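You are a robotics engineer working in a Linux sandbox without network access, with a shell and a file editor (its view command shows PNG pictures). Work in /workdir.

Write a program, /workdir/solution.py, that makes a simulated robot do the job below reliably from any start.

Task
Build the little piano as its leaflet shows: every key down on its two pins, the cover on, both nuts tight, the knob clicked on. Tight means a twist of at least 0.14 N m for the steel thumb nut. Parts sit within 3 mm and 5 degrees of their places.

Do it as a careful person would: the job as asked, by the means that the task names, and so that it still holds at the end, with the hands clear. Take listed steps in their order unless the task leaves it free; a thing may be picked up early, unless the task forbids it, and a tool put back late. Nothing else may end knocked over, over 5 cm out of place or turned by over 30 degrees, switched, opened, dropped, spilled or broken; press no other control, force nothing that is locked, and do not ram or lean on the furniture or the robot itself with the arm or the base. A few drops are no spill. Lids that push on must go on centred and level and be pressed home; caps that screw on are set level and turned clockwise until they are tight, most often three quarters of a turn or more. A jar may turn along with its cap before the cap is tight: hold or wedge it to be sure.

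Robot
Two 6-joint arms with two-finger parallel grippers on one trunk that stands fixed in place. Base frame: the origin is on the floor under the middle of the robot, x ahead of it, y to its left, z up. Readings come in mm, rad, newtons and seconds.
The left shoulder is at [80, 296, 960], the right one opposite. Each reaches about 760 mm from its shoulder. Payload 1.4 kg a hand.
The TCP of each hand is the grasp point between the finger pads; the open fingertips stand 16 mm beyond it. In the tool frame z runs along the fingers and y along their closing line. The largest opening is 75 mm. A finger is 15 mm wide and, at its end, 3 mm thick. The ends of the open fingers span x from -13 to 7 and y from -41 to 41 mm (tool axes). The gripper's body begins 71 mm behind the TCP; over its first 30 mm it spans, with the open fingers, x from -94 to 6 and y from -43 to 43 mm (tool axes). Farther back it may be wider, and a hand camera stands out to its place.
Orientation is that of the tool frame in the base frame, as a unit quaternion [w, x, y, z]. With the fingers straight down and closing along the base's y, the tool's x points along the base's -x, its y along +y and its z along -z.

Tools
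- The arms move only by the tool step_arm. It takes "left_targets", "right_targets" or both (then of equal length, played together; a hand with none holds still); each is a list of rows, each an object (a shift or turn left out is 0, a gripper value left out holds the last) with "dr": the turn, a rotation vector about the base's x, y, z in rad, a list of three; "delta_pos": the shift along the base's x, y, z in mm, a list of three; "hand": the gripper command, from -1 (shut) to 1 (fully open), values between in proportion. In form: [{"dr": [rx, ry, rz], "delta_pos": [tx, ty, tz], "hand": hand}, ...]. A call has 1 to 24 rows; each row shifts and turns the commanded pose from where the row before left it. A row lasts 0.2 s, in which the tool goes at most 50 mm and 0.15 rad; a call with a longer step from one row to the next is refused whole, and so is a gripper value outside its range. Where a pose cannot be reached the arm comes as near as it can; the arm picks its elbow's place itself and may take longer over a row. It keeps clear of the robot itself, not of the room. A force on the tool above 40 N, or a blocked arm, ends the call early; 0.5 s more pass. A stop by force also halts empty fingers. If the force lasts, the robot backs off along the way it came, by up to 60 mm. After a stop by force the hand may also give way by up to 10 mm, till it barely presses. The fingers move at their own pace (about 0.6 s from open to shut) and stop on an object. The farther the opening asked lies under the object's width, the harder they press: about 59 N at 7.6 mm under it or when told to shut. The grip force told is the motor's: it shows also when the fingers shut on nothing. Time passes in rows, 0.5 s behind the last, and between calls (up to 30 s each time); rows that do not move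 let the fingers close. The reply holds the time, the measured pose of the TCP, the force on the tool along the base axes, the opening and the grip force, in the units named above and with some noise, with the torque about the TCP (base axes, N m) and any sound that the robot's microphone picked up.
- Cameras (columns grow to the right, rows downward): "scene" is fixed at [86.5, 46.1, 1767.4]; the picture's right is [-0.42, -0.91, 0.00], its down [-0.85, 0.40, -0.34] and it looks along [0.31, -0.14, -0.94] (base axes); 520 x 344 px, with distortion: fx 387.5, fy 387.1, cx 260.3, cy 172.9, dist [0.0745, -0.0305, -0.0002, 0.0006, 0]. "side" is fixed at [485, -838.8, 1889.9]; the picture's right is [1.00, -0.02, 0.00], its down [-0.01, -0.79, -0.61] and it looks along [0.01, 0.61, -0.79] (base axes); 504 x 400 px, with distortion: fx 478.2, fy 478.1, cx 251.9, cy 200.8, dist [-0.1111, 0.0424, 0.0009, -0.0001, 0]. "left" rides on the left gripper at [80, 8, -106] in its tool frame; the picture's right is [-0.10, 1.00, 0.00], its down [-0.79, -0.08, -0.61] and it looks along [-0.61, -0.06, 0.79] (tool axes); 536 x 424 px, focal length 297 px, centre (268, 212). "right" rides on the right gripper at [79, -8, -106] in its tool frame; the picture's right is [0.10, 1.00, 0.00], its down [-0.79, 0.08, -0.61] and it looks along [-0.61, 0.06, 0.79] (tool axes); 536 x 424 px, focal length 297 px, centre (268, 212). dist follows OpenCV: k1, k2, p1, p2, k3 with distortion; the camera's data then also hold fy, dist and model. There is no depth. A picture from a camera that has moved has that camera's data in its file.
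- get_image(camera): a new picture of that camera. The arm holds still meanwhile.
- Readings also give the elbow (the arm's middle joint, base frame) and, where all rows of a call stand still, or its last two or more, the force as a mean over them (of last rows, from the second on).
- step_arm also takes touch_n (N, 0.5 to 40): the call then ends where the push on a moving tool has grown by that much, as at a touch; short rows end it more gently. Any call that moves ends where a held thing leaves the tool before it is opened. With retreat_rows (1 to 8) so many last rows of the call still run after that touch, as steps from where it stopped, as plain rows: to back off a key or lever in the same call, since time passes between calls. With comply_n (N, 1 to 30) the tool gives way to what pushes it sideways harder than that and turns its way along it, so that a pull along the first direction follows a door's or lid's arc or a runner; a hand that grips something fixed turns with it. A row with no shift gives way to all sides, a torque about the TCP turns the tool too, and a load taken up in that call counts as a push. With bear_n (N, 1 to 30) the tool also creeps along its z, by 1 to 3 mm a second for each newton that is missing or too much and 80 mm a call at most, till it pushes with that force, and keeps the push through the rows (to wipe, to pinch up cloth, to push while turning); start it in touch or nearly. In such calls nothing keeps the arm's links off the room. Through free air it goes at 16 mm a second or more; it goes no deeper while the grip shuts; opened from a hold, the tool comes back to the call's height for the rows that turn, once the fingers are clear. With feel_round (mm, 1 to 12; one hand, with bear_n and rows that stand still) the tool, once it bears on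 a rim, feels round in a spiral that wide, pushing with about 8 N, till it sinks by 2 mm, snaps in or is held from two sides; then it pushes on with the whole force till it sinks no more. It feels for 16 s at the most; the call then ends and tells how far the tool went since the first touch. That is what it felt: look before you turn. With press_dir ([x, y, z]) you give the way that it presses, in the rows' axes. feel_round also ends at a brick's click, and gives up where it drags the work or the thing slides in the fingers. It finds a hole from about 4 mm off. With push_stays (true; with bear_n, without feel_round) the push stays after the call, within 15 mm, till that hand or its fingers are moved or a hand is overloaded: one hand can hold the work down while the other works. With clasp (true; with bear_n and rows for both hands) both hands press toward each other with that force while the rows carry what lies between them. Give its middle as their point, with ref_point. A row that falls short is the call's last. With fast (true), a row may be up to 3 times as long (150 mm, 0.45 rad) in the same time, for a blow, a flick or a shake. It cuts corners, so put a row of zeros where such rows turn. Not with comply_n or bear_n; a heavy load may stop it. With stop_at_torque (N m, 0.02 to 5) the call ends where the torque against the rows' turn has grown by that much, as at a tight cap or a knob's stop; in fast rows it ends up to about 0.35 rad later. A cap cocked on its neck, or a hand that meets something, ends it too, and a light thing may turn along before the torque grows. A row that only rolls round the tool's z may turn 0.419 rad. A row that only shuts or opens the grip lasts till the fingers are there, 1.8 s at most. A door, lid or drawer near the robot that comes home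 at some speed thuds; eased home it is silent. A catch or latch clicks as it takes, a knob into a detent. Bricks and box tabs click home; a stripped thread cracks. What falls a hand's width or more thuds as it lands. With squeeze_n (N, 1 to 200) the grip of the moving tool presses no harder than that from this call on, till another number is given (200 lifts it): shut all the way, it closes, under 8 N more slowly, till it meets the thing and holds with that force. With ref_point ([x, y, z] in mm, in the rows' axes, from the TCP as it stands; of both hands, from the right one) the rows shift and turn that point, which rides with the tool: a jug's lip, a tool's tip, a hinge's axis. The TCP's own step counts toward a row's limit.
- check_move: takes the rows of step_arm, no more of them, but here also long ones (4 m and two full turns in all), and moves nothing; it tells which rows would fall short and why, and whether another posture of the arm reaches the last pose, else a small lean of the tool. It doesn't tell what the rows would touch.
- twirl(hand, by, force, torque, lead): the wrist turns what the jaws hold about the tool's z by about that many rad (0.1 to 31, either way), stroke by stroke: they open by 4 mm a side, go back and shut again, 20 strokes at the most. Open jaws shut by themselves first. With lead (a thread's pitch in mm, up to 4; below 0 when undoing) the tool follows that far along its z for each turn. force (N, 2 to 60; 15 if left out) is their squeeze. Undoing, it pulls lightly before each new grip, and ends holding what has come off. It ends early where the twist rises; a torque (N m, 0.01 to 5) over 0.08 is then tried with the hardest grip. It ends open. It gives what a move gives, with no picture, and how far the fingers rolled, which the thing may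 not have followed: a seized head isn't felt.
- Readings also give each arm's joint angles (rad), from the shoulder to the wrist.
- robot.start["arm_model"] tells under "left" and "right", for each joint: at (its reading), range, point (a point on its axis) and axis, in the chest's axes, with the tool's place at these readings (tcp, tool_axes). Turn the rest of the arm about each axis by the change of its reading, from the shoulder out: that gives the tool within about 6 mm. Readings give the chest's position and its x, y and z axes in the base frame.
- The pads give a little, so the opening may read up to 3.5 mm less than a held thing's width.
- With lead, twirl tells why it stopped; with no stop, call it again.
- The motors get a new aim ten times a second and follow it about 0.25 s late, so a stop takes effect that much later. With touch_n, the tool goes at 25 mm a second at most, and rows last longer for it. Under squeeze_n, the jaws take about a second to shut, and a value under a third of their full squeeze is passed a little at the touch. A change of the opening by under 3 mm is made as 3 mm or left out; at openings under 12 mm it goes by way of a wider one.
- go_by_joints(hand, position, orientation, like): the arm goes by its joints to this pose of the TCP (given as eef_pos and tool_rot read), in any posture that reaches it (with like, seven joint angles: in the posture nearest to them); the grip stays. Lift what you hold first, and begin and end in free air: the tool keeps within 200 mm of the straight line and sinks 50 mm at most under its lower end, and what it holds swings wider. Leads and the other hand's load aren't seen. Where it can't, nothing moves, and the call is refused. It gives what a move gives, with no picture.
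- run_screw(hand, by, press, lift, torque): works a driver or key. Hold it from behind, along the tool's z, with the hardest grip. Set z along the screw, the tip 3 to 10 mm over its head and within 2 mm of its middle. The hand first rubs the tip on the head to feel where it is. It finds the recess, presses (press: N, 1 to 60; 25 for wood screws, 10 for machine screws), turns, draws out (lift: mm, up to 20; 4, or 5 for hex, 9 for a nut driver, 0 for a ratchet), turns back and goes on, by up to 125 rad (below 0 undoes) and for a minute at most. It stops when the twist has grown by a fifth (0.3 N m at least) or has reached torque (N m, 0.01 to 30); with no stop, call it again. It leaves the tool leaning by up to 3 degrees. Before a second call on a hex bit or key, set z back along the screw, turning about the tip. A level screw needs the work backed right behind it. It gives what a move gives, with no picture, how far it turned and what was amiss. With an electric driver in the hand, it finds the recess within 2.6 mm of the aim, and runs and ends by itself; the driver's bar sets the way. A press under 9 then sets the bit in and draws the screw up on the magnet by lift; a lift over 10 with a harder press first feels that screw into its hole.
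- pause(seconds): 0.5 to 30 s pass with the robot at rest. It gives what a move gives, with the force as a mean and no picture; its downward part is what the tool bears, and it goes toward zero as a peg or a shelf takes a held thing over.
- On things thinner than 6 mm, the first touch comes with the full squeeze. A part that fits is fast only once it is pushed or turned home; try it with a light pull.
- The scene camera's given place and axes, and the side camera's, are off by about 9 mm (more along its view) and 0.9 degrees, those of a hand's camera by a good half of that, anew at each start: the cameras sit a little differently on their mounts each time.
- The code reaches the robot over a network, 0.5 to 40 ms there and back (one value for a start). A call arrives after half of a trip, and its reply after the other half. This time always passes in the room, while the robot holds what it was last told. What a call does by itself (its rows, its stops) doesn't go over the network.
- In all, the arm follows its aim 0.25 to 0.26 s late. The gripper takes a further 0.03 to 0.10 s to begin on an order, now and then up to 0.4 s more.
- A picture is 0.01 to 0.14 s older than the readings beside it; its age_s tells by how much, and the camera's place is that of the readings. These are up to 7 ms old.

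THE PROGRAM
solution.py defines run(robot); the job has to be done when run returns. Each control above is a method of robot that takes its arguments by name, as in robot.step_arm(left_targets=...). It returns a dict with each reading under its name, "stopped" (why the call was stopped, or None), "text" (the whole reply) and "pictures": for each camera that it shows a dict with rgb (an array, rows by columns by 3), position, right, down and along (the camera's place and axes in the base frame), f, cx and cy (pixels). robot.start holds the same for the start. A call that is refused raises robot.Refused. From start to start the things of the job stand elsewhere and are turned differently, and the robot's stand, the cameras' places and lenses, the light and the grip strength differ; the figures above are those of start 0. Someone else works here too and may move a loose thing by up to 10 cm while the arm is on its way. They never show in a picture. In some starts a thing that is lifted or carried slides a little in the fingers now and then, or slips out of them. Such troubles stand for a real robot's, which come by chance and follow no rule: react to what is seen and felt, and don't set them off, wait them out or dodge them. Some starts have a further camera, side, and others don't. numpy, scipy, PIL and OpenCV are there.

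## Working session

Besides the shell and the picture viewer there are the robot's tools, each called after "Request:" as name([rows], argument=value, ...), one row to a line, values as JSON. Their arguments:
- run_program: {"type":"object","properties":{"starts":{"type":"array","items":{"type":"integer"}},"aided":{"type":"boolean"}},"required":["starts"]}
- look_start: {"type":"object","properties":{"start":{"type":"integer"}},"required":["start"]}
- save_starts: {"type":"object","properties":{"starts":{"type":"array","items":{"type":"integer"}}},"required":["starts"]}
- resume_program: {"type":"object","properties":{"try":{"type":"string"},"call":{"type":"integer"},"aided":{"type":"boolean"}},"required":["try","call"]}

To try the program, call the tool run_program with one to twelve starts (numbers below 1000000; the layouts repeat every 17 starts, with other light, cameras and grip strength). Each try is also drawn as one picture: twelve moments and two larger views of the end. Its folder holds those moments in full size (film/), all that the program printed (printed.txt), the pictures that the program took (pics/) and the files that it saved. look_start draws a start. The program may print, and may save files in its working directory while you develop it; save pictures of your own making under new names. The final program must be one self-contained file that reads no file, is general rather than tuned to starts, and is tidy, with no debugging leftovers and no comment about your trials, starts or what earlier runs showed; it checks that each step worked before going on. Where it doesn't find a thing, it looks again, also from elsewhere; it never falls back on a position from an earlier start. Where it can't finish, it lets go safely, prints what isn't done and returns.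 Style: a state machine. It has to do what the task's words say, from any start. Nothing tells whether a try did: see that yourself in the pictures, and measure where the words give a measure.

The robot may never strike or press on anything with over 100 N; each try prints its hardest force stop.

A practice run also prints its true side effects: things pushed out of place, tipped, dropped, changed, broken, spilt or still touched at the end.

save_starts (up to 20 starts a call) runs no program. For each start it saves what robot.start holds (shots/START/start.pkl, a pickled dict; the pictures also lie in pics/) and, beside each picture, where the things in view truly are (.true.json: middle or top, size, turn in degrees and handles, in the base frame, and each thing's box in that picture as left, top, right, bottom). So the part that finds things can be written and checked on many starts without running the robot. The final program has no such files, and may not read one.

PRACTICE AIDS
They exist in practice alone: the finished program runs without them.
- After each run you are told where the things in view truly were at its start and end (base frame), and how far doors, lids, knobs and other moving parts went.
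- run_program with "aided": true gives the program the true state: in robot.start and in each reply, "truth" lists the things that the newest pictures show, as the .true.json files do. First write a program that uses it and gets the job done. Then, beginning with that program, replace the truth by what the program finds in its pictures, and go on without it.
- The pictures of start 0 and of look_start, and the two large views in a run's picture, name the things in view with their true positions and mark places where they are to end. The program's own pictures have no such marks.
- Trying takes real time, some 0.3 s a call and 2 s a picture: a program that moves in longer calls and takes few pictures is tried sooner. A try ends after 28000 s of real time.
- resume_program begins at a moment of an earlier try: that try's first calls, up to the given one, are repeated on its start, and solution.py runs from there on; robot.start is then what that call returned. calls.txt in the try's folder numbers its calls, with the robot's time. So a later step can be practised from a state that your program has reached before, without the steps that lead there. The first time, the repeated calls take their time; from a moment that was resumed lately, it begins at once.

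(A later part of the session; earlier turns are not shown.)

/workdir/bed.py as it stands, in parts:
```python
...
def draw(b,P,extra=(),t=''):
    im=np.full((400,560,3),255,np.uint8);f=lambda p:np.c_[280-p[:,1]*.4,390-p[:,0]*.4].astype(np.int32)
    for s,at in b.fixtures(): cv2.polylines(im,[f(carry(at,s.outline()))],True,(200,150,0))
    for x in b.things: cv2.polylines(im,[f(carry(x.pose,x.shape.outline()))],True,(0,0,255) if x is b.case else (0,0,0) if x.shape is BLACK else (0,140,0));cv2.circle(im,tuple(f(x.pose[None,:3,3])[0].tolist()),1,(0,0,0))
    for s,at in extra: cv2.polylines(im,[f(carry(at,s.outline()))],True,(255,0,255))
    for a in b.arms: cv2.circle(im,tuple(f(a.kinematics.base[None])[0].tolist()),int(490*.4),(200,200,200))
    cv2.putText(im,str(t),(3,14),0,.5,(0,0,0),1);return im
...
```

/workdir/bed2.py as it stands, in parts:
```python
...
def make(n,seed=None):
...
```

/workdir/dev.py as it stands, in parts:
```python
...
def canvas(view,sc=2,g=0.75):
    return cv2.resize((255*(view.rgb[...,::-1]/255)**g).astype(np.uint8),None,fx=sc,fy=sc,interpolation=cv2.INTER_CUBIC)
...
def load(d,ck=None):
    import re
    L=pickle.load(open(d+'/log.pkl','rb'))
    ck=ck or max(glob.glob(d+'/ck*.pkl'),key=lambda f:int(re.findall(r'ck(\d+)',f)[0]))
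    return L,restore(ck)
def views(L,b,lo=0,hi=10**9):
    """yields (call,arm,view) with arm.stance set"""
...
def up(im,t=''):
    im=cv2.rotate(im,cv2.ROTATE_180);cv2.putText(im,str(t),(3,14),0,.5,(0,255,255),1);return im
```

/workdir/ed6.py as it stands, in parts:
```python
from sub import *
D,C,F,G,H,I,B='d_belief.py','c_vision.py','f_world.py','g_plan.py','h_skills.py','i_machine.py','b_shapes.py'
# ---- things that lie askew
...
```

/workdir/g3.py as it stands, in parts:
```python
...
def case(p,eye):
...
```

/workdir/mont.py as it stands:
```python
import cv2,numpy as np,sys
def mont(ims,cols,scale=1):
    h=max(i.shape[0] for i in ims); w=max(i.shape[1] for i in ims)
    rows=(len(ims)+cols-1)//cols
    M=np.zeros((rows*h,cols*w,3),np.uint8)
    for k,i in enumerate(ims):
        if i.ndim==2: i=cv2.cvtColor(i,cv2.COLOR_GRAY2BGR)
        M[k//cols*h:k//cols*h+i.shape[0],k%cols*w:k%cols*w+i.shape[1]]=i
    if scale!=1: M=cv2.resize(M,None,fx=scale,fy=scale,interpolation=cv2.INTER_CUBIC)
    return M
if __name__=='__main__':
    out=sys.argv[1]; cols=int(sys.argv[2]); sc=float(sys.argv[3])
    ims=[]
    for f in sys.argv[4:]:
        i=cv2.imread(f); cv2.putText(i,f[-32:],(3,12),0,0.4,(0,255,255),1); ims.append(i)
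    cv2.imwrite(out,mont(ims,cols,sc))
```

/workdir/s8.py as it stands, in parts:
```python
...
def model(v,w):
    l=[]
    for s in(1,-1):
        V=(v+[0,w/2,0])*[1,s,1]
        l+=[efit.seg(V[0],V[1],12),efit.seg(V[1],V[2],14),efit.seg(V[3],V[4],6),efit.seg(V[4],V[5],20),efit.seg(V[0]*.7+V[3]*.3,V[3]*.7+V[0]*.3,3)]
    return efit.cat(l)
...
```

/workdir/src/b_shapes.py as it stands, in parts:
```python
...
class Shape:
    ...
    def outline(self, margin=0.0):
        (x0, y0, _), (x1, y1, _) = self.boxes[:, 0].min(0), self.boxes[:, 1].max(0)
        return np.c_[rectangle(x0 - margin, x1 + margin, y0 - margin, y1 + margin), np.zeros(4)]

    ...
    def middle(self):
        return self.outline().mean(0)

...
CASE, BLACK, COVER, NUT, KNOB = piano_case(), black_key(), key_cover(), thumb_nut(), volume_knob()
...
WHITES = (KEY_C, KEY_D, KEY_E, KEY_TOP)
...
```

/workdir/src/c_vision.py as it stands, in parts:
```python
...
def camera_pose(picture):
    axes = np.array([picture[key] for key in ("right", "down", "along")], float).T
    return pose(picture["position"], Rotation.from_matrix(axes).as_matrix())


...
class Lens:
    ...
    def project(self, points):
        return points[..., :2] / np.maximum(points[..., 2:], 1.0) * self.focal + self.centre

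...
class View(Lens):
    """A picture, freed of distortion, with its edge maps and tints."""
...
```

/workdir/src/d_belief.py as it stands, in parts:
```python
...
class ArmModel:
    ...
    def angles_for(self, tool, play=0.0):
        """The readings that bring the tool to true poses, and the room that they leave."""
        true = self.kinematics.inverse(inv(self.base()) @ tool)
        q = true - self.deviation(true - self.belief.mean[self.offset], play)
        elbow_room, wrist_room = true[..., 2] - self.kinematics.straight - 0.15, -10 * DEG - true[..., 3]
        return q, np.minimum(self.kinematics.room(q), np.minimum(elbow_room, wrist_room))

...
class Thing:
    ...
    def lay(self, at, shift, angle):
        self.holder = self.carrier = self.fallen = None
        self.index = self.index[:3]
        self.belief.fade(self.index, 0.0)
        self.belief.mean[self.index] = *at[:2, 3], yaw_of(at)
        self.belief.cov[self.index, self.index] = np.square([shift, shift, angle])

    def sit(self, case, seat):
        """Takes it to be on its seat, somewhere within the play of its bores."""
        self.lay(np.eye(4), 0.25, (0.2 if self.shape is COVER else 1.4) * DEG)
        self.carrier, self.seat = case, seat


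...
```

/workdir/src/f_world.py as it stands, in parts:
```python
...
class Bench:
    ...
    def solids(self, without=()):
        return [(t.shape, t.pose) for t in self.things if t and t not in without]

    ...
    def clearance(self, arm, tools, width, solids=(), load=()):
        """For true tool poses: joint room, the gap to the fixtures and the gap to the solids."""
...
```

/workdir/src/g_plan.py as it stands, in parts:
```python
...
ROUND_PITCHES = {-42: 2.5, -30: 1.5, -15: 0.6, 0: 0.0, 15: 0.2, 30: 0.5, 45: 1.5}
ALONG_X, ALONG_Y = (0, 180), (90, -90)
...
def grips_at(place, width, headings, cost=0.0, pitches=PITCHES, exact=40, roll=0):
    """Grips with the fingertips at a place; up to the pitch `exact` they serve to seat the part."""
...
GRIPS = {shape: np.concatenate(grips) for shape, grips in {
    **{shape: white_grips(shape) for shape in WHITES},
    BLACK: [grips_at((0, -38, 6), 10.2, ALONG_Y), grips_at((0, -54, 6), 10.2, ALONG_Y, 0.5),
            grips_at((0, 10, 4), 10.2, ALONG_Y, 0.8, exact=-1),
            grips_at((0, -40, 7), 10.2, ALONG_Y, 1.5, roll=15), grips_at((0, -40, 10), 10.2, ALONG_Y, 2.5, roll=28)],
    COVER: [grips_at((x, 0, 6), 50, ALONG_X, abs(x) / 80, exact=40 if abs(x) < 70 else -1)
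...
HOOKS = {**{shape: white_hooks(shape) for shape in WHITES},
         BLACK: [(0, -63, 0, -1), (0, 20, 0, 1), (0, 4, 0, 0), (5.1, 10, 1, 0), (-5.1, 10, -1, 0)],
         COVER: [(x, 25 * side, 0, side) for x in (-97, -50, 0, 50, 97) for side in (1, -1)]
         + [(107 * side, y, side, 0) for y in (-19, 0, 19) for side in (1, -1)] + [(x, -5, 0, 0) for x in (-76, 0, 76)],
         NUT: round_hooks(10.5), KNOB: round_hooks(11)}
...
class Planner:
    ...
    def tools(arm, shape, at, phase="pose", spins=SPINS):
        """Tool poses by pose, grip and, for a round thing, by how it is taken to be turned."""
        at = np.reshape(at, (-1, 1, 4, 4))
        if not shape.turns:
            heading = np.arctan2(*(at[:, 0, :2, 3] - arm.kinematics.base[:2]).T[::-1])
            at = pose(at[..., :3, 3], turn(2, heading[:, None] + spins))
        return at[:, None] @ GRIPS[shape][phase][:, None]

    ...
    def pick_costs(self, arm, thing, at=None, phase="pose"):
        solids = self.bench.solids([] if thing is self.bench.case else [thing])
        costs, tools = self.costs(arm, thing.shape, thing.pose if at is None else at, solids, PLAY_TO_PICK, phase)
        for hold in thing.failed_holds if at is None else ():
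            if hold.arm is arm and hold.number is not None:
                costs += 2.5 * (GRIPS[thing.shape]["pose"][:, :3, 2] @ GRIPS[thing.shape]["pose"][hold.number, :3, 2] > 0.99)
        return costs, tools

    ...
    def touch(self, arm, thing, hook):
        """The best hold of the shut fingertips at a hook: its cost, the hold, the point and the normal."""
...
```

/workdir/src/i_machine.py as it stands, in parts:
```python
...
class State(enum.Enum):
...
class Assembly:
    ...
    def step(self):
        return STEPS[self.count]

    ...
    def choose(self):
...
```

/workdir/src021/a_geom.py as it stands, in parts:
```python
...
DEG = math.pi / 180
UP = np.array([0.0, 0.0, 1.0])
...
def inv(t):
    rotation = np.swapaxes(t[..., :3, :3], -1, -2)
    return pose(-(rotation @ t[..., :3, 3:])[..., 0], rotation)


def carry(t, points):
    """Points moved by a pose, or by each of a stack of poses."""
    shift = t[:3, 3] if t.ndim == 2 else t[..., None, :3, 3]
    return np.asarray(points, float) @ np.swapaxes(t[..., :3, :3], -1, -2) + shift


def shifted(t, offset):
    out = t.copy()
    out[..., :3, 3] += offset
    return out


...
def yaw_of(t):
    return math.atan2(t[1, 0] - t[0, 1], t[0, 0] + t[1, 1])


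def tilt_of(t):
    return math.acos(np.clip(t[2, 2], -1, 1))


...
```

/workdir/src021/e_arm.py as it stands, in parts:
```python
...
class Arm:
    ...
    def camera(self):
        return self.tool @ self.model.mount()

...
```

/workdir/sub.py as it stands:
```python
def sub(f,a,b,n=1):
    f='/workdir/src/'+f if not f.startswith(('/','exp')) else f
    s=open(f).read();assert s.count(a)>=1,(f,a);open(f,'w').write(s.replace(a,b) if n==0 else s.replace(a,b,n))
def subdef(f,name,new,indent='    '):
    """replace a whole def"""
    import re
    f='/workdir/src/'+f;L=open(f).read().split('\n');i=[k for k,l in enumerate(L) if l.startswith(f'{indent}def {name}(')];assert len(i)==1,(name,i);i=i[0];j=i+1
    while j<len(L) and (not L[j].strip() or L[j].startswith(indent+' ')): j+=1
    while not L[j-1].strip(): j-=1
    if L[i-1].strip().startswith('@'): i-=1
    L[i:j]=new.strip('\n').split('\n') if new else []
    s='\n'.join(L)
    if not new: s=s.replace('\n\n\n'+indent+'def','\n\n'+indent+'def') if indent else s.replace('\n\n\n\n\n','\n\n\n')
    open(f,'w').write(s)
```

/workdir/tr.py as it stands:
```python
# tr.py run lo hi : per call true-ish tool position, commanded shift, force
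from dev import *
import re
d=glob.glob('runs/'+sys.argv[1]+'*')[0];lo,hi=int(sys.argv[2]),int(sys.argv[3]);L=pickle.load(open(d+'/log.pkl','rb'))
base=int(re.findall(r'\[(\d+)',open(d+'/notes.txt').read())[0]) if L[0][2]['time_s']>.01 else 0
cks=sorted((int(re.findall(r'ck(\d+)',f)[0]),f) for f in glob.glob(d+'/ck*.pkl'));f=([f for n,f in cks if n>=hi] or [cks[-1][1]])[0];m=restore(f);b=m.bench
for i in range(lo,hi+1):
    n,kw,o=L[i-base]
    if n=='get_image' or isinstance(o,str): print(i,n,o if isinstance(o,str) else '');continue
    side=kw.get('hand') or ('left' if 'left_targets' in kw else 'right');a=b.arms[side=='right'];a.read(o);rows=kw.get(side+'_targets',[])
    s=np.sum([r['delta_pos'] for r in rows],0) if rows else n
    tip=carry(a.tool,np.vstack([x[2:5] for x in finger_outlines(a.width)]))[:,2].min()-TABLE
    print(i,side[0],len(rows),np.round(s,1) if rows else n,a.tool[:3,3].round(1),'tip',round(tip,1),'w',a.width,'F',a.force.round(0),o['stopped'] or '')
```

```bash
cd /workdir && (OMP_NUM_THREADS=1 timeout 560 python t5.py 100 > v/t5_100.txt 2>&1 & OMP_NUM_THREADS=1 timeout 560 python t5.py 200 > v/t5_200.txt 2>&1; wait); cat v/t5_100.txt; echo; cat v/t5_200.txt; cat bed.py
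```

```text
0 LLLRfLcfRRRLLLRfRfM(179,-45)LfLfLL 7
1 LLRfRRRRRLLfRfRfRM(120,15)RLRL 5
2 fRRfRfRfRfRfRfRRRfRfR<bla50 0,-63 o0.8>!!12 the black key is out of reach 6
3 LLLRRRRRLLLfM(206,-45)LRfLfL<nut57 7,-8 o0.6>fLL 12
4 RLLfLLfLfRRLLLLfRM(134,-45)RfL<nut57 5,-9 o0.3>fRL 6
5 LLRfLLRRRLLLfLfLM(161,-30)<cov51 -97,-25 o0.7>fLfLfLL 6
6 RRRRRfRRfRRRfRfRfRM(184,-30)<cov51 97,25 o0.6>RfLfRR 6
7 LLLfLRfLRfRLLLfLfLM(165,-45)<cov57 50,-25 o2.4>fRfLfLL 6
8 fRfRRfRfRfRLLfRfRfRfRLM(89,-30)fLfR<nut57 7,-8 o0.4><nut57 5,9 o0.0>fLfR 11
9 fLLLfLfLfLfLLLLfLfLfLM(184,30)fLfLRL 7
10 RRRRRRc<whi51 10,-40 o1.2>RRRfRfRfRfRfM(181,-45)RfLfRL 8
11 LLLRLRRRLLLLLM(161,-15)c<cov57 -50,25 o1.8>fLLfLL 7
12 fcM(189,-30)fRLLfRRfLRLLLLLfL<cov57 0,25 o1.1>RfLfLL 46
13 fLLLfLLfLLfLLLLfLfLM(126,15)fRLfLL 6
14 LLLRRRRRLLfRfRfRM(146,-45)<cov57 0,-5 o9.0>c<cov35 -50,25 o1.0>fLfLRL 9
15 RLLfLLRfRRLRLfLfLM(152,-45)fRLRR 6
16 fRRRfRfRfRfRRRRfRfRfRM(85,0)RRRR 6

0 LLLRfLcfRRRLLLRfRfM(179,-45)LfLfLL 7
1 RRRfRRRRRLLfRfRfRM(120,15)RLRL 5
2 RRfRfRRfRfRfRRRfRfR<bla35 -5,10 o1.9>fRM(45,0)RRRL 9
3 LLLLLRRRLLLLM(171,-45)LfLfLfRL 6
4 LLLRRfRfRRLLLfRfRM(146,-45)RfL<nut57 5,-9 o0.4><nut57 7,-8 o0.4>fRL 8
5 LLRfLLRRLLLLfLfLM(161,-45)<cov57 -50,-25 o1.0>fLfLfLL 7
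6 RRRRRfRRfRRRfRfRfRM(181,-30)<cov51 97,25 o0.6>RfLfRL 7
7 LLLfLRfLRfRLLLfLfLM(165,-45)<cov57 76,-5 o9.0>fLfLfLL 7
8 fRfRRfRLfRLLfRfRfRLLM(63,-30)fLfR<nut51 3,10 o0.5>fLfR 8
9 fLLLLfLfLfLLLfLfLfLfLM(184,30)fLfLRL 7
10 RRRRRRc<whi51 10,-88 o0.7>RRfRfRfRfRfRfM(184,-45)fRfLfRL 9
11 LLLRRRRRLLLLLM(117,-45)<cov57 107,0 o0.6>fLfLfRL 6
12 fcM(189,-30)fRLLfRRfLRLLLLfRfL<cov57 0,25 o1.1>RfLfLL 48
13 LLLfLfLfLLfLLLLfLfLM(126,15)c<cov51 97,-25 o0.7>fRLLfL 8
14 LLLRRRRRLLfRfRfRM(161,-45)<cov57 0,-5 o9.0>c<cov51 0,25 o1.8>fRfLRL 9
15 LLRfRRfRRRRfLfLfLfLM(152,-45)fRLRL 7
16 fRRRfRfRfRfRRRRfRfRfRM(85,0)RRRR 6
from dev import *
class Fake:
    def __init__(s,n): s.start=pickle.load(open(f'/workdir/shots/{n}/start.pkl','rb'))
LEAF={}
def make(n,seed=None):
    rng=np.random.default_rng(seed);b=Bench(Fake(n));T=truth(n);cf=f'/workdir/v/leaf{n}.pkl'
    tc=[t for t in T if 'case' in t['name']][0];b.case=Thing(b.belief,CASE,truepose(tc,CASE))
    if not os.path.exists(cf):
        p=b.robot.start['pictures']['scene'];v=View(p);pickle.dump(v.locate(LEAFLET,camera_pose(p),table_spots(b.case.pose[:2,3],420,8),(),b.case.pose[:3,3]),open(cf,'wb'))
    b.leaflet=pickle.load(open(cf,'rb'))
    if b.leaflet is None: b.leaflet=load('runs/014_start5')[1].leaflet
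    W=[KEY_C,KEY_D,KEY_E,KEY_C,KEY_D,KEY_D,KEY_E,KEY_TOP]
    for t in T:
        s=W.pop(rng.integers(len(W))) if 'white piano' in t['name'] and W else {'black piano key':BLACK,'grey key cover':COVER,'steel thumb nut':NUT}.get(t['name'])
        if s: b.parts.append(Thing(b.belief,s,truepose(t,s)))
    for t in b.parts: t.sightings=1
    P=Planner(b)
    while b.missing():
        s=b.missing()[0];at=flat_pose(*rng.uniform((150,-550),(700,550)),TABLE,rng.uniform(0,6.3))
        if P.inside(s,at[None])[0] and outline_gaps(s,at[None],b.solids())[0]>25: b.parts.append(Thing(b.belief,s,at));b.parts[-1].sightings=1
    if seed is not None:
        for a in b.arms:
            for ix in (a.model.offset,a.model.footing): b.belief.mean[ix]=b.belief.first_sigma[ix]*rng.standard_normal(6)*.8
    return b,P
def draw(b,P,extra=(),t=''):
    im=np.full((400,560,3),255,np.uint8);f=lambda p:np.c_[280-p[:,1]*.4,390-p[:,0]*.4].astype(np.int32)
    for s,at in b.fixtures(): cv2.polylines(im,[f(carry(at,s.outline()))],True,(200,150,0))
    for x in b.things: cv2.polylines(im,[f(carry(x.pose,x.shape.outline()))],True,(0,0,255) if x is b.case else (0,0,0) if x.shape is BLACK else (0,140,0));cv2.circle(im,tuple(f(x.pose[None,:3,3])[0].tolist()),1,(0,0,0))
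    for s,at in extra: cv2.polylines(im,[f(carry(at,s.outline()))],True,(255,0,255))
    for a in b.arms: cv2.circle(im,tuple(f(a.kinematics.base[None])[0].tolist()),int(490*.4),(200,200,200))
    cv2.putText(im,str(t),(3,14),0,.5,(0,0,0),1);return im
if __name__=='__main__':
    ims=[]
    for n in range(17):
        b,P=make(n);t0=time.time()
        seats=''.join('.LRB'[sum(np.isfinite(P.seat_costs(a,s)[0]).any()<<k for k,a in enumerate(b.arms))] for s in STEPS)
        no=[t for t in b.things if not any(np.isfinite(P.pick_costs(a,t)[0]).any() for a in b.arms)]
        print(n,seats,b.case.middle[:2].round(),round(yaw_of(b.case.pose)/DEG),[(t.shape.name[:5],int(min(np.linalg.norm((t.middle-a.kinematics.base)[:2]) for a in b.arms))) for t in no],round(time.time()-t0,1))
        ims.append(cv2.resize(draw(b,P,[(t.shape,t.pose) for t in no],n),None,fx=.7,fy=.7,interpolation=cv2.INTER_AREA))
    cv2.imwrite('v/a.png',mont(ims,4))
```

```bash
cd /workdir && cat > z1.py <<'E'
from bed2 import *
n=2
ims=[]
for seed in (None,102,202):
    b,P=make(n,seed);m=Assembly.__new__(Assembly);m.bench=b;m.planner=P;m.count=m.moves=0
    for it in range(90):
        try: s=m.choose()
        except Trouble as e: print('!!',e);ims.append(draw(b,P,t='fail'));
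        if m.moves>2 and False: break
        p=m.plan
        if s is State.FINISH or m.count>12 or m.moves>4: break
        if s is State.MOUNT: p[0].sit(b.case,m.step.seat);b.marks+=[p[0]]*(p[0].shape in WHITES);m.count+=1;m.moves=0
        if s is State.FERRY: p[0].lay(p[2],1,.01)
        if s is State.FETCH:
            t=p[0];print(seed,t.shape.name,t.middle.round(),yaw_of(t.pose)/DEG,carry(t.pose,t.shape.outline())[:,:2].round().tolist(),p[2].round())
            for a in b.arms:
                for h in HOOKS[t.shape]:
                    c,hold,pt,nr=P.touch(a,t,h);print('   ',a.side,h,round(c,2),pt.round(),nr.round(1))
            ims.append(draw(b,P,[(t.shape,p[3][-1])],seed))
            p[0].lay(p[3][-1],1,.01);print('  ->',t.middle.round(),yaw_of(t.pose)/DEG)
            if m.moves>1: break
        if s is State.MOVE_CASE: b.case.lay(p[1],1,.01)
cv2.imwrite('v/a.png',mont(ims[:4],2))
E
python z1.py | grep -v inf; grep -E "FETCH|pushed|survey|TROUBLE" runs/021_start53/notes.txt
```

```text
None black key [ 170. -152.  740.] 3.11655110070518 [[167.0, -193.0], [178.0, -193.0], [173.0, -110.0], [163.0, -111.0]] [80.  0.  0.]
    left (5.1, 10, 1, 0) 1.7 [ 174. -120.  745.] [1.  0.1 0. ]
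    right (0, -63, 0, -1) 0.8 [ 173. -193.  745.] [ 0.1 -1.   0. ]
    right (0, 4, 0, 0) 1.48 [ 169. -126.  750.] [0. 0. 0.]
    right (5.1, 10, 1, 0) 0.39 [ 174. -120.  745.] [1.  0.1 0. ]
  -> [ 225. -135.  740.] -70.24421812203886
102 black key [ 170. -152.  740.] 3.11655110070518 [[167.0, -193.0], [178.0, -193.0], [173.0, -110.0], [163.0, -111.0]] [-2. 45.  0.]
    left (0, -63, 0, -1) 2.55 [ 173. -193.  745.] [ 0.1 -1.   0. ]
    left (5.1, 10, 1, 0) 0.71 [ 174. -120.  745.] [1.  0.1 0. ]
    right (0, -63, 0, -1) 1.96 [ 173. -193.  745.] [ 0.1 -1.   0. ]
    right (5.1, 10, 1, 0) 0.53 [ 174. -120.  745.] [1.  0.1 0. ]
  -> [ 168. -107.  740.] 3.116551100705194
!! the black key is out of reach
102 black key [ 168. -107.  740.] 3.116551100705194 [[165.0, -149.0], [175.0, -148.0], [171.0, -65.0], [160.0, -66.0]] [-2. 45.  0.]
    left (5.1, 10, 1, 0) 1.09 [171. -75. 745.] [1.  0.1 0. ]
    right (5.1, 10, 1, 0) 0.7 [171. -75. 745.] [1.  0.1 0. ]
  -> [ 168. -107.  740.] 3.116551100705194
202 black key [ 170. -152.  740.] 3.11655110070518 [[167.0, -193.0], [178.0, -193.0], [173.0, -110.0], [163.0, -111.0]] [80.  4.  0.]
    right (0, -63, 0, -1) 0.83 [ 173. -193.  745.] [ 0.1 -1.   0. ]
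    right (0, 20, 0, 1) 0.75 [ 168. -110.  745.] [-0.1  1.   0. ]
    right (0, 4, 0, 0) 0.73 [ 169. -126.  750.] [0. 0. 0.]
    right (5.1, 10, 1, 0) 0.74 [ 174. -120.  745.] [1.  0.1 0. ]
    right (-5.1, 10, -1, 0) 2.65 [ 163. -121.  745.] [-1.  -0.1  0. ]
  -> [ 215. -131.  740.] -72.0712300535406
[95 350s] survey True [] 17
[368 611s] TROUBLE MOUNT 4 the grip on the white key D/G/A is 0 mm wide
[371 613s] TROUBLE MOUNT 4 the white key D/G/A is not where it was
[378 631s] survey True [] 17
[983 1313s] FETCH black key [ 162. -149.] 2 R at [  6. -64.  21.] yaw 89 tilt 35 [-2. 45.  0.]
[999 1332s]   pushed
[1001 1333s] TROUBLE SURVEY 12 the right arm was stopped on its way
[1002 1334s] TROUBLE CHOOSE 12 no black key was found
[1007 1344s] survey True [] 17
```

```bash
cd /workdir && grep -n "" runs/021_start53/notes.txt | sed -n '/FETCH black/,+28p' | cut -c1-170; python tr.py 021_start53 985 1003 2>&1 | cut -c1-200 | tail -22
```

```text
192:[983 1313s] FETCH black key [ 162. -149.] 2 R at [  6. -64.  21.] yaw 89 tilt 35 [-2. 45.  0.]
193:[999 1332s]   pushed
194:[1001 1333s] TROUBLE SURVEY 12 the right arm was stopped on its way
195:[1002 1334s] == ck 1002 CHOOSE 12
196:[1002 1334s] TROUBLE CHOOSE 12 no black key was found
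197:[1007 1344s] survey True [] 17
198:[1008 1345s] == ck 1008 CHOOSE 12
199:[1008 1346s] FERRY black key [ 174. -129.] 8 R at [  5. -44.  23.] yaw 84 tilt 36 [317. -40.]
200:[1028 1363s]   grasp w 9.2 off [0.3 0.6 1.4]
201:[1030 1366s]    held [ 0.4  0.7  1.  -0.  -0.  -0.5] 9.2 - 0
202:[1033 1373s]    held = 9.1 case 5
203:[1046 1386s]   laid
204:[1047 1387s] == ck 1047 CHOOSE 12
205:[1047 1387s] MOUNT black key [316. -41.] -54 R at [ -0. -40.  20.] yaw 90 tilt 12 
206:[1065 1400s]   grasp w 9.3 off [ 0.4 -0.6 -0.5]
207:[1067 1403s]    held [-0.2  0.3 -0.3  0.2 -0.1  0.1] 9.3 case 5
208:[1069 1408s]    held = 9.3 case 17
209:[1071 1411s]    held = 9.3 case 17
210:[1071 1411s]   lean -0.28 [-0.2 -0.5 -0.8 -0.5  0.1 -0.3 -0.3 -0.1]
211:[1087 1433s]    held = 9.3 case 17
212:[1087 1433s]   height [-0.1  0.6  8.4  0.1  0.1 -0.3] [0.6 8.4] [-1.1 -0.5 -1.1]
213:[1093 1446s]   touch 0.79
214:[1094 1447s]   leans [ 0.1 -0.6 -0.7 -0.4  0.2 -0.  -0.3  0. ]
215:[1095 1448s] == ck 1095 CHOOSE 13
216:[1095 1450s] MOVE_CASE [ 454. -183.] -84 to [ 394. -203.] -84 R at [97. 86. 43.] yaw 90 tilt 12
217:[1110 1469s]   grasp w 22.6 off [0.  0.8 0.7]
218:[1121 1582s]   case [ 400. -202.] -85
219:[1122 1583s] == ck 1122 CHOOSE 13
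220:[1122 1583s] MOUNT cover [ 490. -444.] -81 R at [ 8. -0. 20.] yaw 0 tilt 12 
985 r 7 [ -0.2   0.1 -38.9] [ 169.6 -192.3  798.8] tip 45.5 w 0.0 F [0. 0. 1.] 
986 get_image 
987 r 6 [ -0.3   1.8 -18.7] [ 170.5 -190.5  779.6] tip 26.3 w 0.0 F [-0.  0.  1.] 
988 get_image 
989 r 2 [-0.3  0.1 -4. ] [ 170.4 -190.3  775.7] tip 22.4 w 0.0 F [ 0.  1. -1.] 
990 r 2 [-0.3 -0.1 -3.6] [ 169.5 -190.6  773.3] tip 20.0 w 0.0 F [-1. -1.  4.] 
991 r 2 [ 0.2  0.1 -3. ] [ 168.9 -190.7  773.1] tip 19.8 w 0.0 F [-0.  0.  4.] 
992 r 2 [ 0.5  0.1 -3. ] [ 165.4 -191.1  773.4] tip 20.2 w 0.0 F [0. 0. 3.] 
993 r 2 [ 2.2  0.3 -3. ] [ 160.1 -193.8  771.4] tip 18.5 w 0.0 F [-1. -0.  4.] 
994 r 2 [ 4.8  1.7 -2.5] [ 159.9 -194.   771. ] tip 18.1 w 0.0 F [-2.  0.  3.] 
995 r 7 [ 1.4 16.2  3.4] [ 170.9 -177.6  768.6] tip 15.5 w 0.0 F [ 0. -0.  2.] 
996 r 7 [-1.9 15.6 -0.8] [ 172.3 -162.2  766.7] tip 13.5 w 0.0 F [-0. -2.  2.] 
997 r 7 [-4.4 15.  -1.8] [ 169.7 -146.4  764.1] tip 10.8 w 0.0 F [ 0.  0. -0.] 
998 r 2 [-3.2 -4.2  1.6] [ 168.3 -147.1  763.8] tip 10.6 w 0.0 F [0. 0. 0.] 
999 r 10 [ 0.3 -0.3 46.5] [ 167.6 -147.5  804.8] tip 51.6 w 0.0 F [ 1.  0. -1.] 
1000 r 24 [ 123.1 -263.5  188.5] [ 167.6 -147.5  804.8] tip 51.6 w 0.0 F [ 1. -0. -1.] 
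1001 r 0 pause [ 167.6 -147.5  804.8] tip 51.6 w 0.0 F [ 0.  0. -1.] 
1002 r 0 pause [ 167.7 -147.5  804.8] tip 51.6 w 0.0 F [ 0. -0. -1.] 
1003 r 24 [93.4 13.7 89. ] [ 258.4 -129.7  895.1] tip 141.8 w 4.0 F [0. 0. 1.] 
```

```bash
cd /workdir && python - <<'E'
from sub import *
sub('g_plan.py','''grips_at((0, -40, 10), 10.2, ALONG_Y, 2.5, roll=28)],''','''grips_at((0, -40, 10), 10.2, ALONG_Y, 2.5, roll=28),
            grips_at((0, -41.3, 13.5), 35.3, ALONG_X, 1.5, ROUND_PITCHES, exact=-1)],''')
E
for s in - 100 200 300 400; do python t5.py $s 2; done; python - <<'E'
from bed2 import *
for seed in (None,102,202,302,402):
  b,P=make(2,seed);t=min((t for t in b.parts if t.shape is BLACK),key=lambda t:t.middle[0])
  for dx in (0,-8,-16):
    at=shifted(t.pose,(dx,0,0))
    for a in b.arms:
        c,T=P.pick_costs(a,t,at)
        k=c.argmin()
        if np.isfinite(c[k]): print(seed,dx,a.side,k,len(c),c[k].round(1),GRIPS[BLACK]['width'][k],round(180-tilt_of(T[k])/DEG))
E
```

```text
2 RRfRfRRfRfRfRRRfRfR<bla50 0,4 o9.0>fRM(63,0)RRRL 9
2 fRRfRfRfRfRfRfRRRfRfR<bla50 0,-63 o0.8>!!12 the black key is out of reach 7
2 RRfRfRRfRfRfRRRfRfRfRM(45,0)RRRL 8
2 RRfRfRRfRfRfRRfRfRfR<bla50 0,-63 o0.8>!!12 the black key is out of reach 6
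2 RRfRfRRfRfRfRRRfRfRfRM(63,0)RRRL 8
202 0 right 85 98 3.8 35.3 30
202 -8 right 84 98 5.2 35.3 42
402 0 right 85 98 3.7 35.3 30
402 -8 right 84 98 5.2 35.3 42
```

```bash
cd /workdir && python - <<'E'
from bed2 import *
for seed in (None,102,302):
  b,P=make(2,seed);t=min((t for t in b.parts if t.shape is BLACK),key=lambda t:t.middle[0])
  for a in b.arms:
    print(seed,a.side,(b.belief.mean[a.model.offset]/DEG).round(1),b.belief.mean[a.model.footing][:3].round(),(a.kinematics.limits/DEG).round().tolist())
    T=P.tools(a,BLACK,t.pose)[0,84:,0]
    q,room=a.model.angles_for(T);q2,room2=a.model.angles_for(shifted(T,40*UP))
    r,w,n=b.clearance(a,T,49,b.solids([t]))
    for k in range(14):
        if room[k]>-.2: print('  ',k,T[k,:3,2].round(2),(q[k]/DEG).round(),room[k].round(2),room2[k].round(2),w[k].round(1),n[k].round(1))
E
```

```text
None left [0. 0. 0. 0. 0. 0.] [0. 0. 0.] [[-173.0, 148.0], [-88.0, 118.0], [-62.0, 85.0], [-178.0, -2.0], [-88.0, 88.0], [-118.0, 118.0]]
   2 [-0.26 -0.01 -0.97] [-67.  70. -43. -22. -14.  69.] 0.21 0.1 1.5 12.6
   3 [ 0.  0. -1.] [-72.  62. -31. -31.  -0.  75.] 0.37 0.26 -4.8 16.1
   4 [ 0.26  0.01 -0.97] [-77.  58. -24. -36.  15.  80.] 0.46 0.35 -22.5 18.4
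   5 [ 0.5   0.03 -0.87] [-83.  57. -21. -39.  30.  85.] 0.5 0.39 -52.5 18.9
   6 [ 0.71  0.04 -0.71] [-88.  60. -22. -37.  45.  91.] 0.47 0.37 -46.0 20.2
   7 [ 0.67  0.04 -0.74] [-95.  69. -28. -35.  42. -80.] 0.43 0.35 -55.9 20.1
   8 [ 0.5   0.03 -0.87] [-92.  64. -23. -38.  30. -84.] 0.48 0.39 -48.3 19.3
   9 [ 0.26  0.01 -0.97] [-87.  59. -21. -38.  15. -90.] 0.49 0.39 -39.9 19.1
   10 [ 0.  0. -1.] [-82.  58. -23. -35.  -0. -95.] 0.4 0.33 -30.1 20.0
   11 [-0.26 -0.01 -0.97] [ -76.   60.  -28.  -29.  -15. -101.] 0.3 0.22 -31.2 20.9
   12 [-0.5  -0.03 -0.87] [ -71.   66.  -39.  -18.  -29. -108.] 0.15 0.03 -16.7 20.6
None right [0. 0. 0. 0. 0. 0.] [0. 0. 0.] [[-148.0, 173.0], [-88.0, 118.0], [-62.0, 85.0], [-178.0, -2.0], [-88.0, 88.0], [-118.0, 118.0]]
   0 [-0.67 -0.04 -0.74] [ 28.  48.  26. -35.  16. -19.] 0.43 0.31 4.7 3.8
   1 [-0.5  -0.03 -0.87] [ 30.  37.  36. -46.  13. -23.] 0.62 0.48 4.7 8.4
   2 [-0.26 -0.01 -0.97] [ 34.  23.  49. -59.   8. -30.] 0.63 0.66 1.5 12.6
   3 [ 0.  0. -1.] [ 40.  10.  61. -71.  -0. -37.] 0.42 0.48 -4.8 16.1
   4 [ 0.26  0.01 -0.97] [ 50.  -1.  71. -81. -11. -46.] 0.24 0.32 -22.5 18.4
   5 [ 0.5   0.03 -0.87] [ 64.  -6.  79. -89. -26. -57.] 0.1 0.19 -52.5 18.9
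   6 [ 0.71  0.04 -0.71] [ 81.   0.  83. -94. -44. -74.] 0.04 0.11 -46.0 20.2
   7 [ 0.67  0.04 -0.74] [108.  32.  76. -94. -40.  71.] 0.16 0.15 -55.9 20.1
   8 [ 0.5   0.03 -0.87] [ 97.  16.  80. -95. -30.  86.] 0.08 0.11 -48.3 19.3
   9 [ 0.26  0.01 -0.97] [ 79.   2.  80. -86. -15. 104.] 0.08 0.15 -39.9 19.1
   10 [ 0.  0. -1.] [ 62.  -1.  74. -73.  -0. 121.] -0.06 -0.06 -1.0 -1.0
102 left [ 1.3  4.5  2.  -2.3 -1.2  1.8] [ -0.   7. -12.] [[-173.0, 148.0], [-88.0, 118.0], [-62.0, 85.0], [-178.0, -2.0], [-88.0, 88.0], [-118.0, 118.0]]
   2 [-0.26 -0.01 -0.97] [-68.  65. -52. -15. -12.  68.] 0.13 0.0 1.0 12.6
   3 [ 0.  0. -1.] [-73.  56. -38. -25.   2.  73.] 0.3 0.18 0.6 16.1
   4 [ 0.26  0.01 -0.97] [-78.  52. -31. -30.  17.  78.] 0.4 0.28 -22.5 18.4
   5 [ 0.5   0.03 -0.87] [-84.  51. -27. -33.  33.  83.] 0.44 0.32 -52.5 18.9
   6 [ 0.71  0.04 -0.71] [-89.  54. -28. -31.  48.  89.] 0.41 0.3 -46.0 20.2
   7 [ 0.67  0.04 -0.74] [-95.  63. -33. -29.  45. -82.] 0.38 0.29 -55.9 20.1
   8 [ 0.5   0.03 -0.87] [-93.  58. -29. -32.  33. -86.] 0.43 0.32 -48.3 19.3
   9 [ 0.26  0.01 -0.97] [-88.  53. -27. -32.  18. -92.] 0.43 0.32 -39.0 19.1
   10 [ 0.  0. -1.] [-83.  52. -29. -29.   3. -97.] 0.37 0.26 -30.2 20.0
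   11 [-0.26 -0.01 -0.97] [ -78.   54.  -35.  -23.  -12. -102.] 0.26 0.14 -21.2 20.9
   12 [-0.5  -0.03 -0.87] [ -73.   61.  -47.  -12.  -27. -109.] 0.07 -0.06 -6.6 20.6
102 right [-0.6 -1.3 -0.8  2.1 -1.  -1.9] [ 5.  8. -2.] [[-148.0, 173.0], [-88.0, 118.0], [-62.0, 85.0], [-178.0, -2.0], [-88.0, 88.0], [-118.0, 118.0]]
   0 [-0.67 -0.04 -0.74] [ 27.  49.  29. -37.  17. -16.] 0.44 0.32 0.8 3.8
   1 [-0.5  -0.03 -0.87] [ 29.  38.  39. -48.  14. -21.] 0.63 0.48 -3.6 8.4
   2 [-0.26 -0.01 -0.97] [ 33.  24.  52. -61.   9. -27.] 0.58 0.62 -5.6 12.6
   3 [ 0.  0. -1.] [ 40.  11.  64. -73.   2. -34.] 0.37 0.43 -16.8 16.1
   4 [ 0.26  0.01 -0.97] [ 50.  -1.  74. -82.  -9. -43.] 0.19 0.27 -33.0 18.4
   5 [ 0.5   0.03 -0.87] [ 65.  -8.  82. -89. -24. -56.] 0.06 0.15 -52.8 18.9
   6 [ 0.71  0.04 -0.71] [ 84.  -1.  85. -92. -42. -75.] 0.0 0.08 -46.8 20.2
   7 [ 0.67  0.04 -0.74] [113.  32.  77. -93. -37.  67.] 0.14 0.13 -56.5 20.1
   8 [ 0.5   0.03 -0.87] [101.  16.  82. -94. -27.  84.] 0.05 0.08 -51.1 19.3
   9 [ 0.26  0.01 -0.97] [ 82.   0.  83. -86. -12. 104.] 0.04 0.11 -40.7 19.1
   10 [ 0.  0. -1.] [ 63.  -2.  77. -74.   2. 123.] -0.09 -0.09 -1.0 -1.0
302 left [-0.1 -1.4 -5.  -0.4 -0.9  3.6] [ 8.  4. 14.] [[-173.0, 148.0], [-88.0, 118.0], [-62.0, 85.0], [-178.0, -2.0], [-88.0, 88.0], [-118.0, 118.0]]
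   1 [-0.5  -0.03 -0.87] [-64.  91. -71.  -2. -27.  60.] -0.16 -0.21 -1.0 -1.0
   2 [-0.26 -0.01 -0.97] [-68.  72. -38. -24. -13.  67.] 0.25 0.15 -12.4 12.6
   3 [ 0.  0. -1.] [-73.  64. -26. -33.   1.  72.] 0.4 0.29 -30.6 16.1
   4 [ 0.26  0.01 -0.97] [-78.  60. -19. -37.  16.  77.] 0.48 0.37 -55.0 18.4
   5 [ 0.5   0.03 -0.87] [-83.  59. -17. -39.  31.  83.] 0.51 0.4 -53.9 18.9
   6 [ 0.71  0.04 -0.71] [-89.  62. -19. -36.  46.  89.] 0.47 0.37 -51.9 20.2
   7 [ 0.67  0.04 -0.74] [-95.  73. -26. -33.  43. -82.] 0.42 0.34 -75.0 20.1
   8 [ 0.5   0.03 -0.87] [-92.  67. -21. -37.  31. -87.] 0.48 0.39 -63.7 19.3
   9 [ 0.26  0.01 -0.97] [-88.  62. -18. -38.  16. -92.] 0.45 0.4 -55.0 19.1
   10 [ 0.  0. -1.] [-83.  60. -18. -36.   1. -98.] 0.36 0.36 -51.8 20.0
   11 [-0.26 -0.01 -0.97] [ -77.   62.  -23.  -31.  -14. -103.] 0.25 0.26 -39.3 20.9
   12 [-0.5  -0.03 -0.87] [ -72.   68.  -33.  -20.  -28. -111.] 0.13 0.08 -33.4 20.6
   13 [-0.71 -0.04 -0.71] [ -67.   82.  -58.   -0.  -41. -120.] -0.16 -0.29 -1.0 -1.0
302 right [-2.   0.2 -2.6  2.1 -0.7  0.2] [-4. 10. -5.] [[-148.0, 173.0], [-88.0, 118.0], [-62.0, 85.0], [-178.0, -2.0], [-88.0, 88.0], [-118.0, 118.0]]
   0 [-0.67 -0.04 -0.74] [ 27.  46.  29. -36.  14. -18.] 0.41 0.29 0.1 3.8
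   1 [-0.5  -0.03 -0.87] [ 29.  34.  39. -47.  12. -22.] 0.6 0.46 -0.6 8.4
   2 [-0.26 -0.01 -0.97] [ 33.  21.  52. -60.   7. -28.] 0.58 0.62 -3.2 12.6
   3 [ 0.  0. -1.] [ 39.   7.  64. -72.  -1. -34.] 0.37 0.43 -11.5 16.1
   4 [ 0.26  0.01 -0.97] [ 48.  -4.  75. -82. -11. -42.] 0.18 0.26 -25.7 18.4
   5 [ 0.5   0.03 -0.87] [ 62. -11.  83. -90. -26. -53.] 0.03 0.13 -53.9 18.9
   6 [ 0.71  0.04 -0.71] [ 80.  -5.  88. -97. -44. -69.] -0.05 0.04 -1.0 -1.0
   7 [ 0.67  0.04 -0.74] [108.  30.  81. -98. -41.  72.] 0.07 0.07 -55.9 20.1
   8 [ 0.5   0.03 -0.87] [ 96.  13.  86. -97. -31.  88.] -0.01 0.04 -1.0 -1.0
   9 [ 0.26  0.01 -0.97] [ 78.  -3.  85. -86. -15. 108.] 0.01 0.09 -39.7 19.1
   10 [ 0.  0. -1.] [ 60.  -5.  78. -73.  -1. 125.] -0.12 -0.11 -1.0 -1.0
```

```bash
cd /workdir && cat > z2.py <<'E'
from dev import *
L,m=load('runs/021_start53',glob.glob('runs/021_start53/ck1008*')[0]);b=m.bench
ims=[]
for i,a,v in views(L,b,984,1030):
    im=canvas(v,1.3);C=inv(a.camera)
    for x,col in((166,(0,0,255)),(150,(0,255,255))):
      for z in (772,852):
        p=carry(C,np.c_[np.full(80,x),np.linspace(-430,430,80),np.full(80,z)]);p=p[p[:,2]>20]
        for u in v.project(p)*1.3: cv2.circle(im,tuple(u.astype(int).tolist()),1+(z>800),col,-1)
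    ims.append(up(im,f'{i} {a.camera[:3,3].round()}'))
p=L[0][2]['pictures']
for n in ('scene','side'):
    if n in p:
        v=View(p[n]);C=inv(camera_pose(p[n]));im=canvas(v,1.3)
        for x,col in((166,(0,0,255)),(150,(0,255,255))):
          for z in (772,852):
            for u in v.project(carry(C,np.c_[np.full(40,x),np.linspace(-430,430,40),np.full(40,z)]))*1.3: cv2.circle(im,tuple(u.astype(int).tolist()),1,col,-1)
        ims.append(cv2.resize(im,ims[0].shape[1::-1]))
print(len(ims))
cv2.imwrite('v/a.png',mont(ims[:2]+ims[-4:],3))
E
python z2.py
```

```text
9
```

View /workdir/v/a.png

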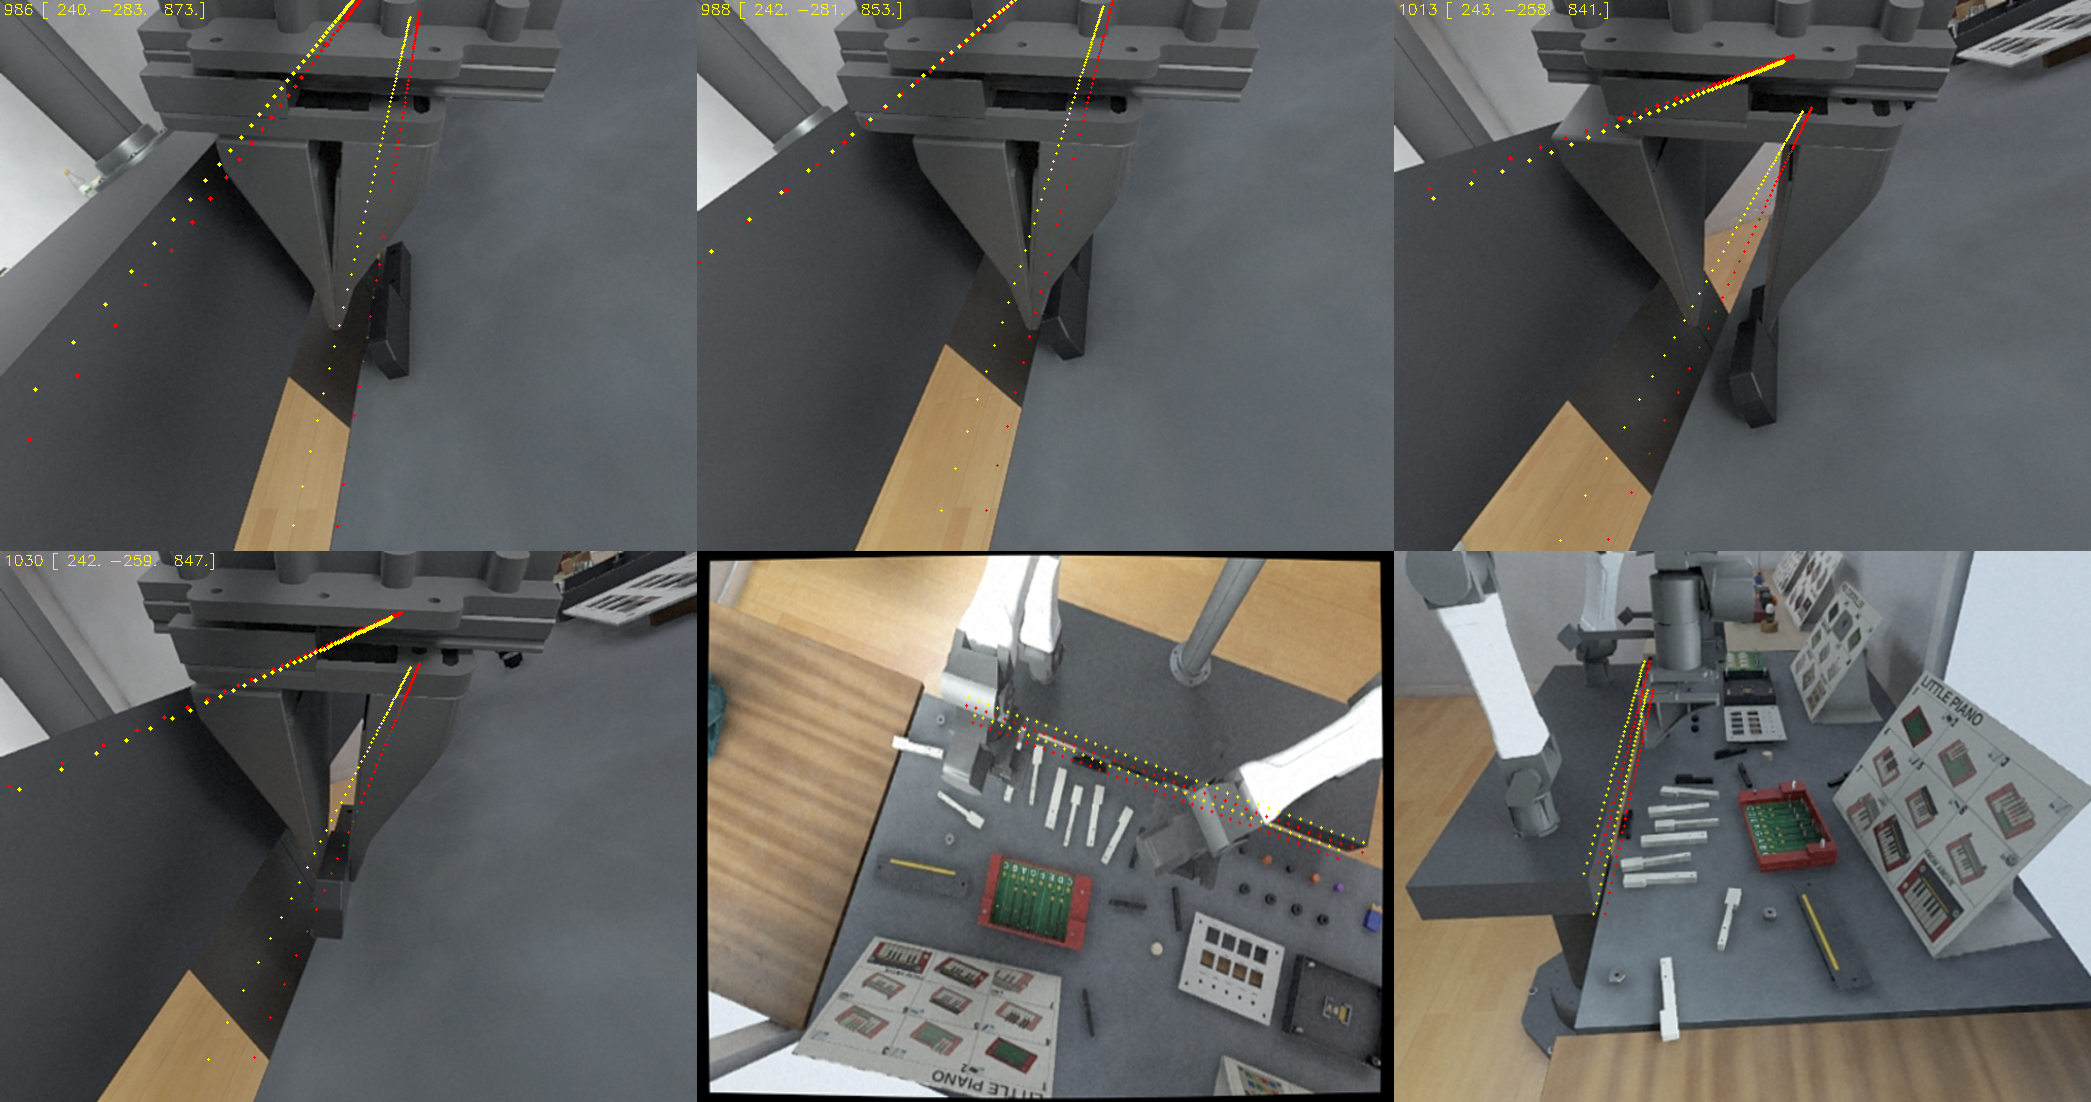

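```bash
cd /workdir && cat > z3.py <<'E'
from dev import *
L,m=load('runs/021_start53',glob.glob('runs/021_start53/ck1008*')[0]);b=m.bench
pts={986:{'top':[(0,372),(218,150)],'low':[(237,548),(300,335)],'tab':[(322,548),(350,430)]},988:{'top':[(0,210),(165,98)],'low':[(160,548),(249,345)],'tab':[(290,548),(324,408)]},1013:{'top':[(0,168),(160,125)],'low':[(61,548),(175,402)],'tab':[(232,548),(258,495)]}}
for i,a,v in views(L,b,984,1030):
    if i in pts:
        for k,P in pts[i].items():
            out=[]
            for u in P:
                uv=np.array([536,424])-np.array(u)/1.3
                d=a.camera[:3,:3]@np.r_[(uv-v.centre)/v.focal,1];c=a.camera[:3,3]
                if k=='tab': out.append((c+d*(740-c[2])/d[2]).round())
                else: out.append([round(c[2]+d[2]/d[0]*(x-c[0])) for x in (110,120,130,140,150)])
            print(i,k,out)
E
python z3.py; python - <<'E'
import pickle,glob
for n in range(17):
    s=pickle.load(open(f'/workdir/shots/{n}/start.pkl','rb'));print(n,s['chest position'],end=' ')
E
```

```text
986 top [[852, 854, 855, 857, 859], [847, 849, 851, 853, 855]]
986 low [[754, 764, 773, 782, 791], [756, 765, 774, 783, 792]]
986 tab [array([ 137., -254.,  740.]), array([ 141., -211.,  740.])]
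988 top [[862, 861, 860, 860, 859], [860, 860, 859, 859, 858]]
988 low [[765, 772, 779, 785, 792], [765, 772, 778, 785, 792]]
988 tab [array([ 140., -257.,  740.]), array([ 141., -208.,  740.])]
1013 top [[869, 867, 865, 862, 860], [867, 865, 863, 861, 859]]
1013 low [[773, 778, 783, 788, 793], [772, 777, 782, 787, 792]]
1013 tab [array([ 139., -209.,  740.]), array([ 141., -192.,  740.])]
0 [0.1, -0.1, 960.0] 1 [0.1, -0.1, 960.0] 2 [0.1, 0.0, 960.0] 3 [0.0, -0.1, 960.0] 4 [0.0, 0.1, 960.0] 5 [0.0, -0.2, 959.8] 6 [0.1, -0.0, 959.9] 7 [0.1, -0.2, 960.0] 8 [0.1, -0.0, 959.8] 9 [0.2, -0.0, 960.1] 10 [0.0, -0.1, 959.9] 11 [0.1, -0.2, 960.0] 12 [-0.0, 0.1, 959.9] 13 [0.0, 0.0, 959.9] 14 [0.2, 0.1, 959.8] 15 [-0.0, -0.1, 960.0] 16 [-0.0, 0.1, 960.0] 
```

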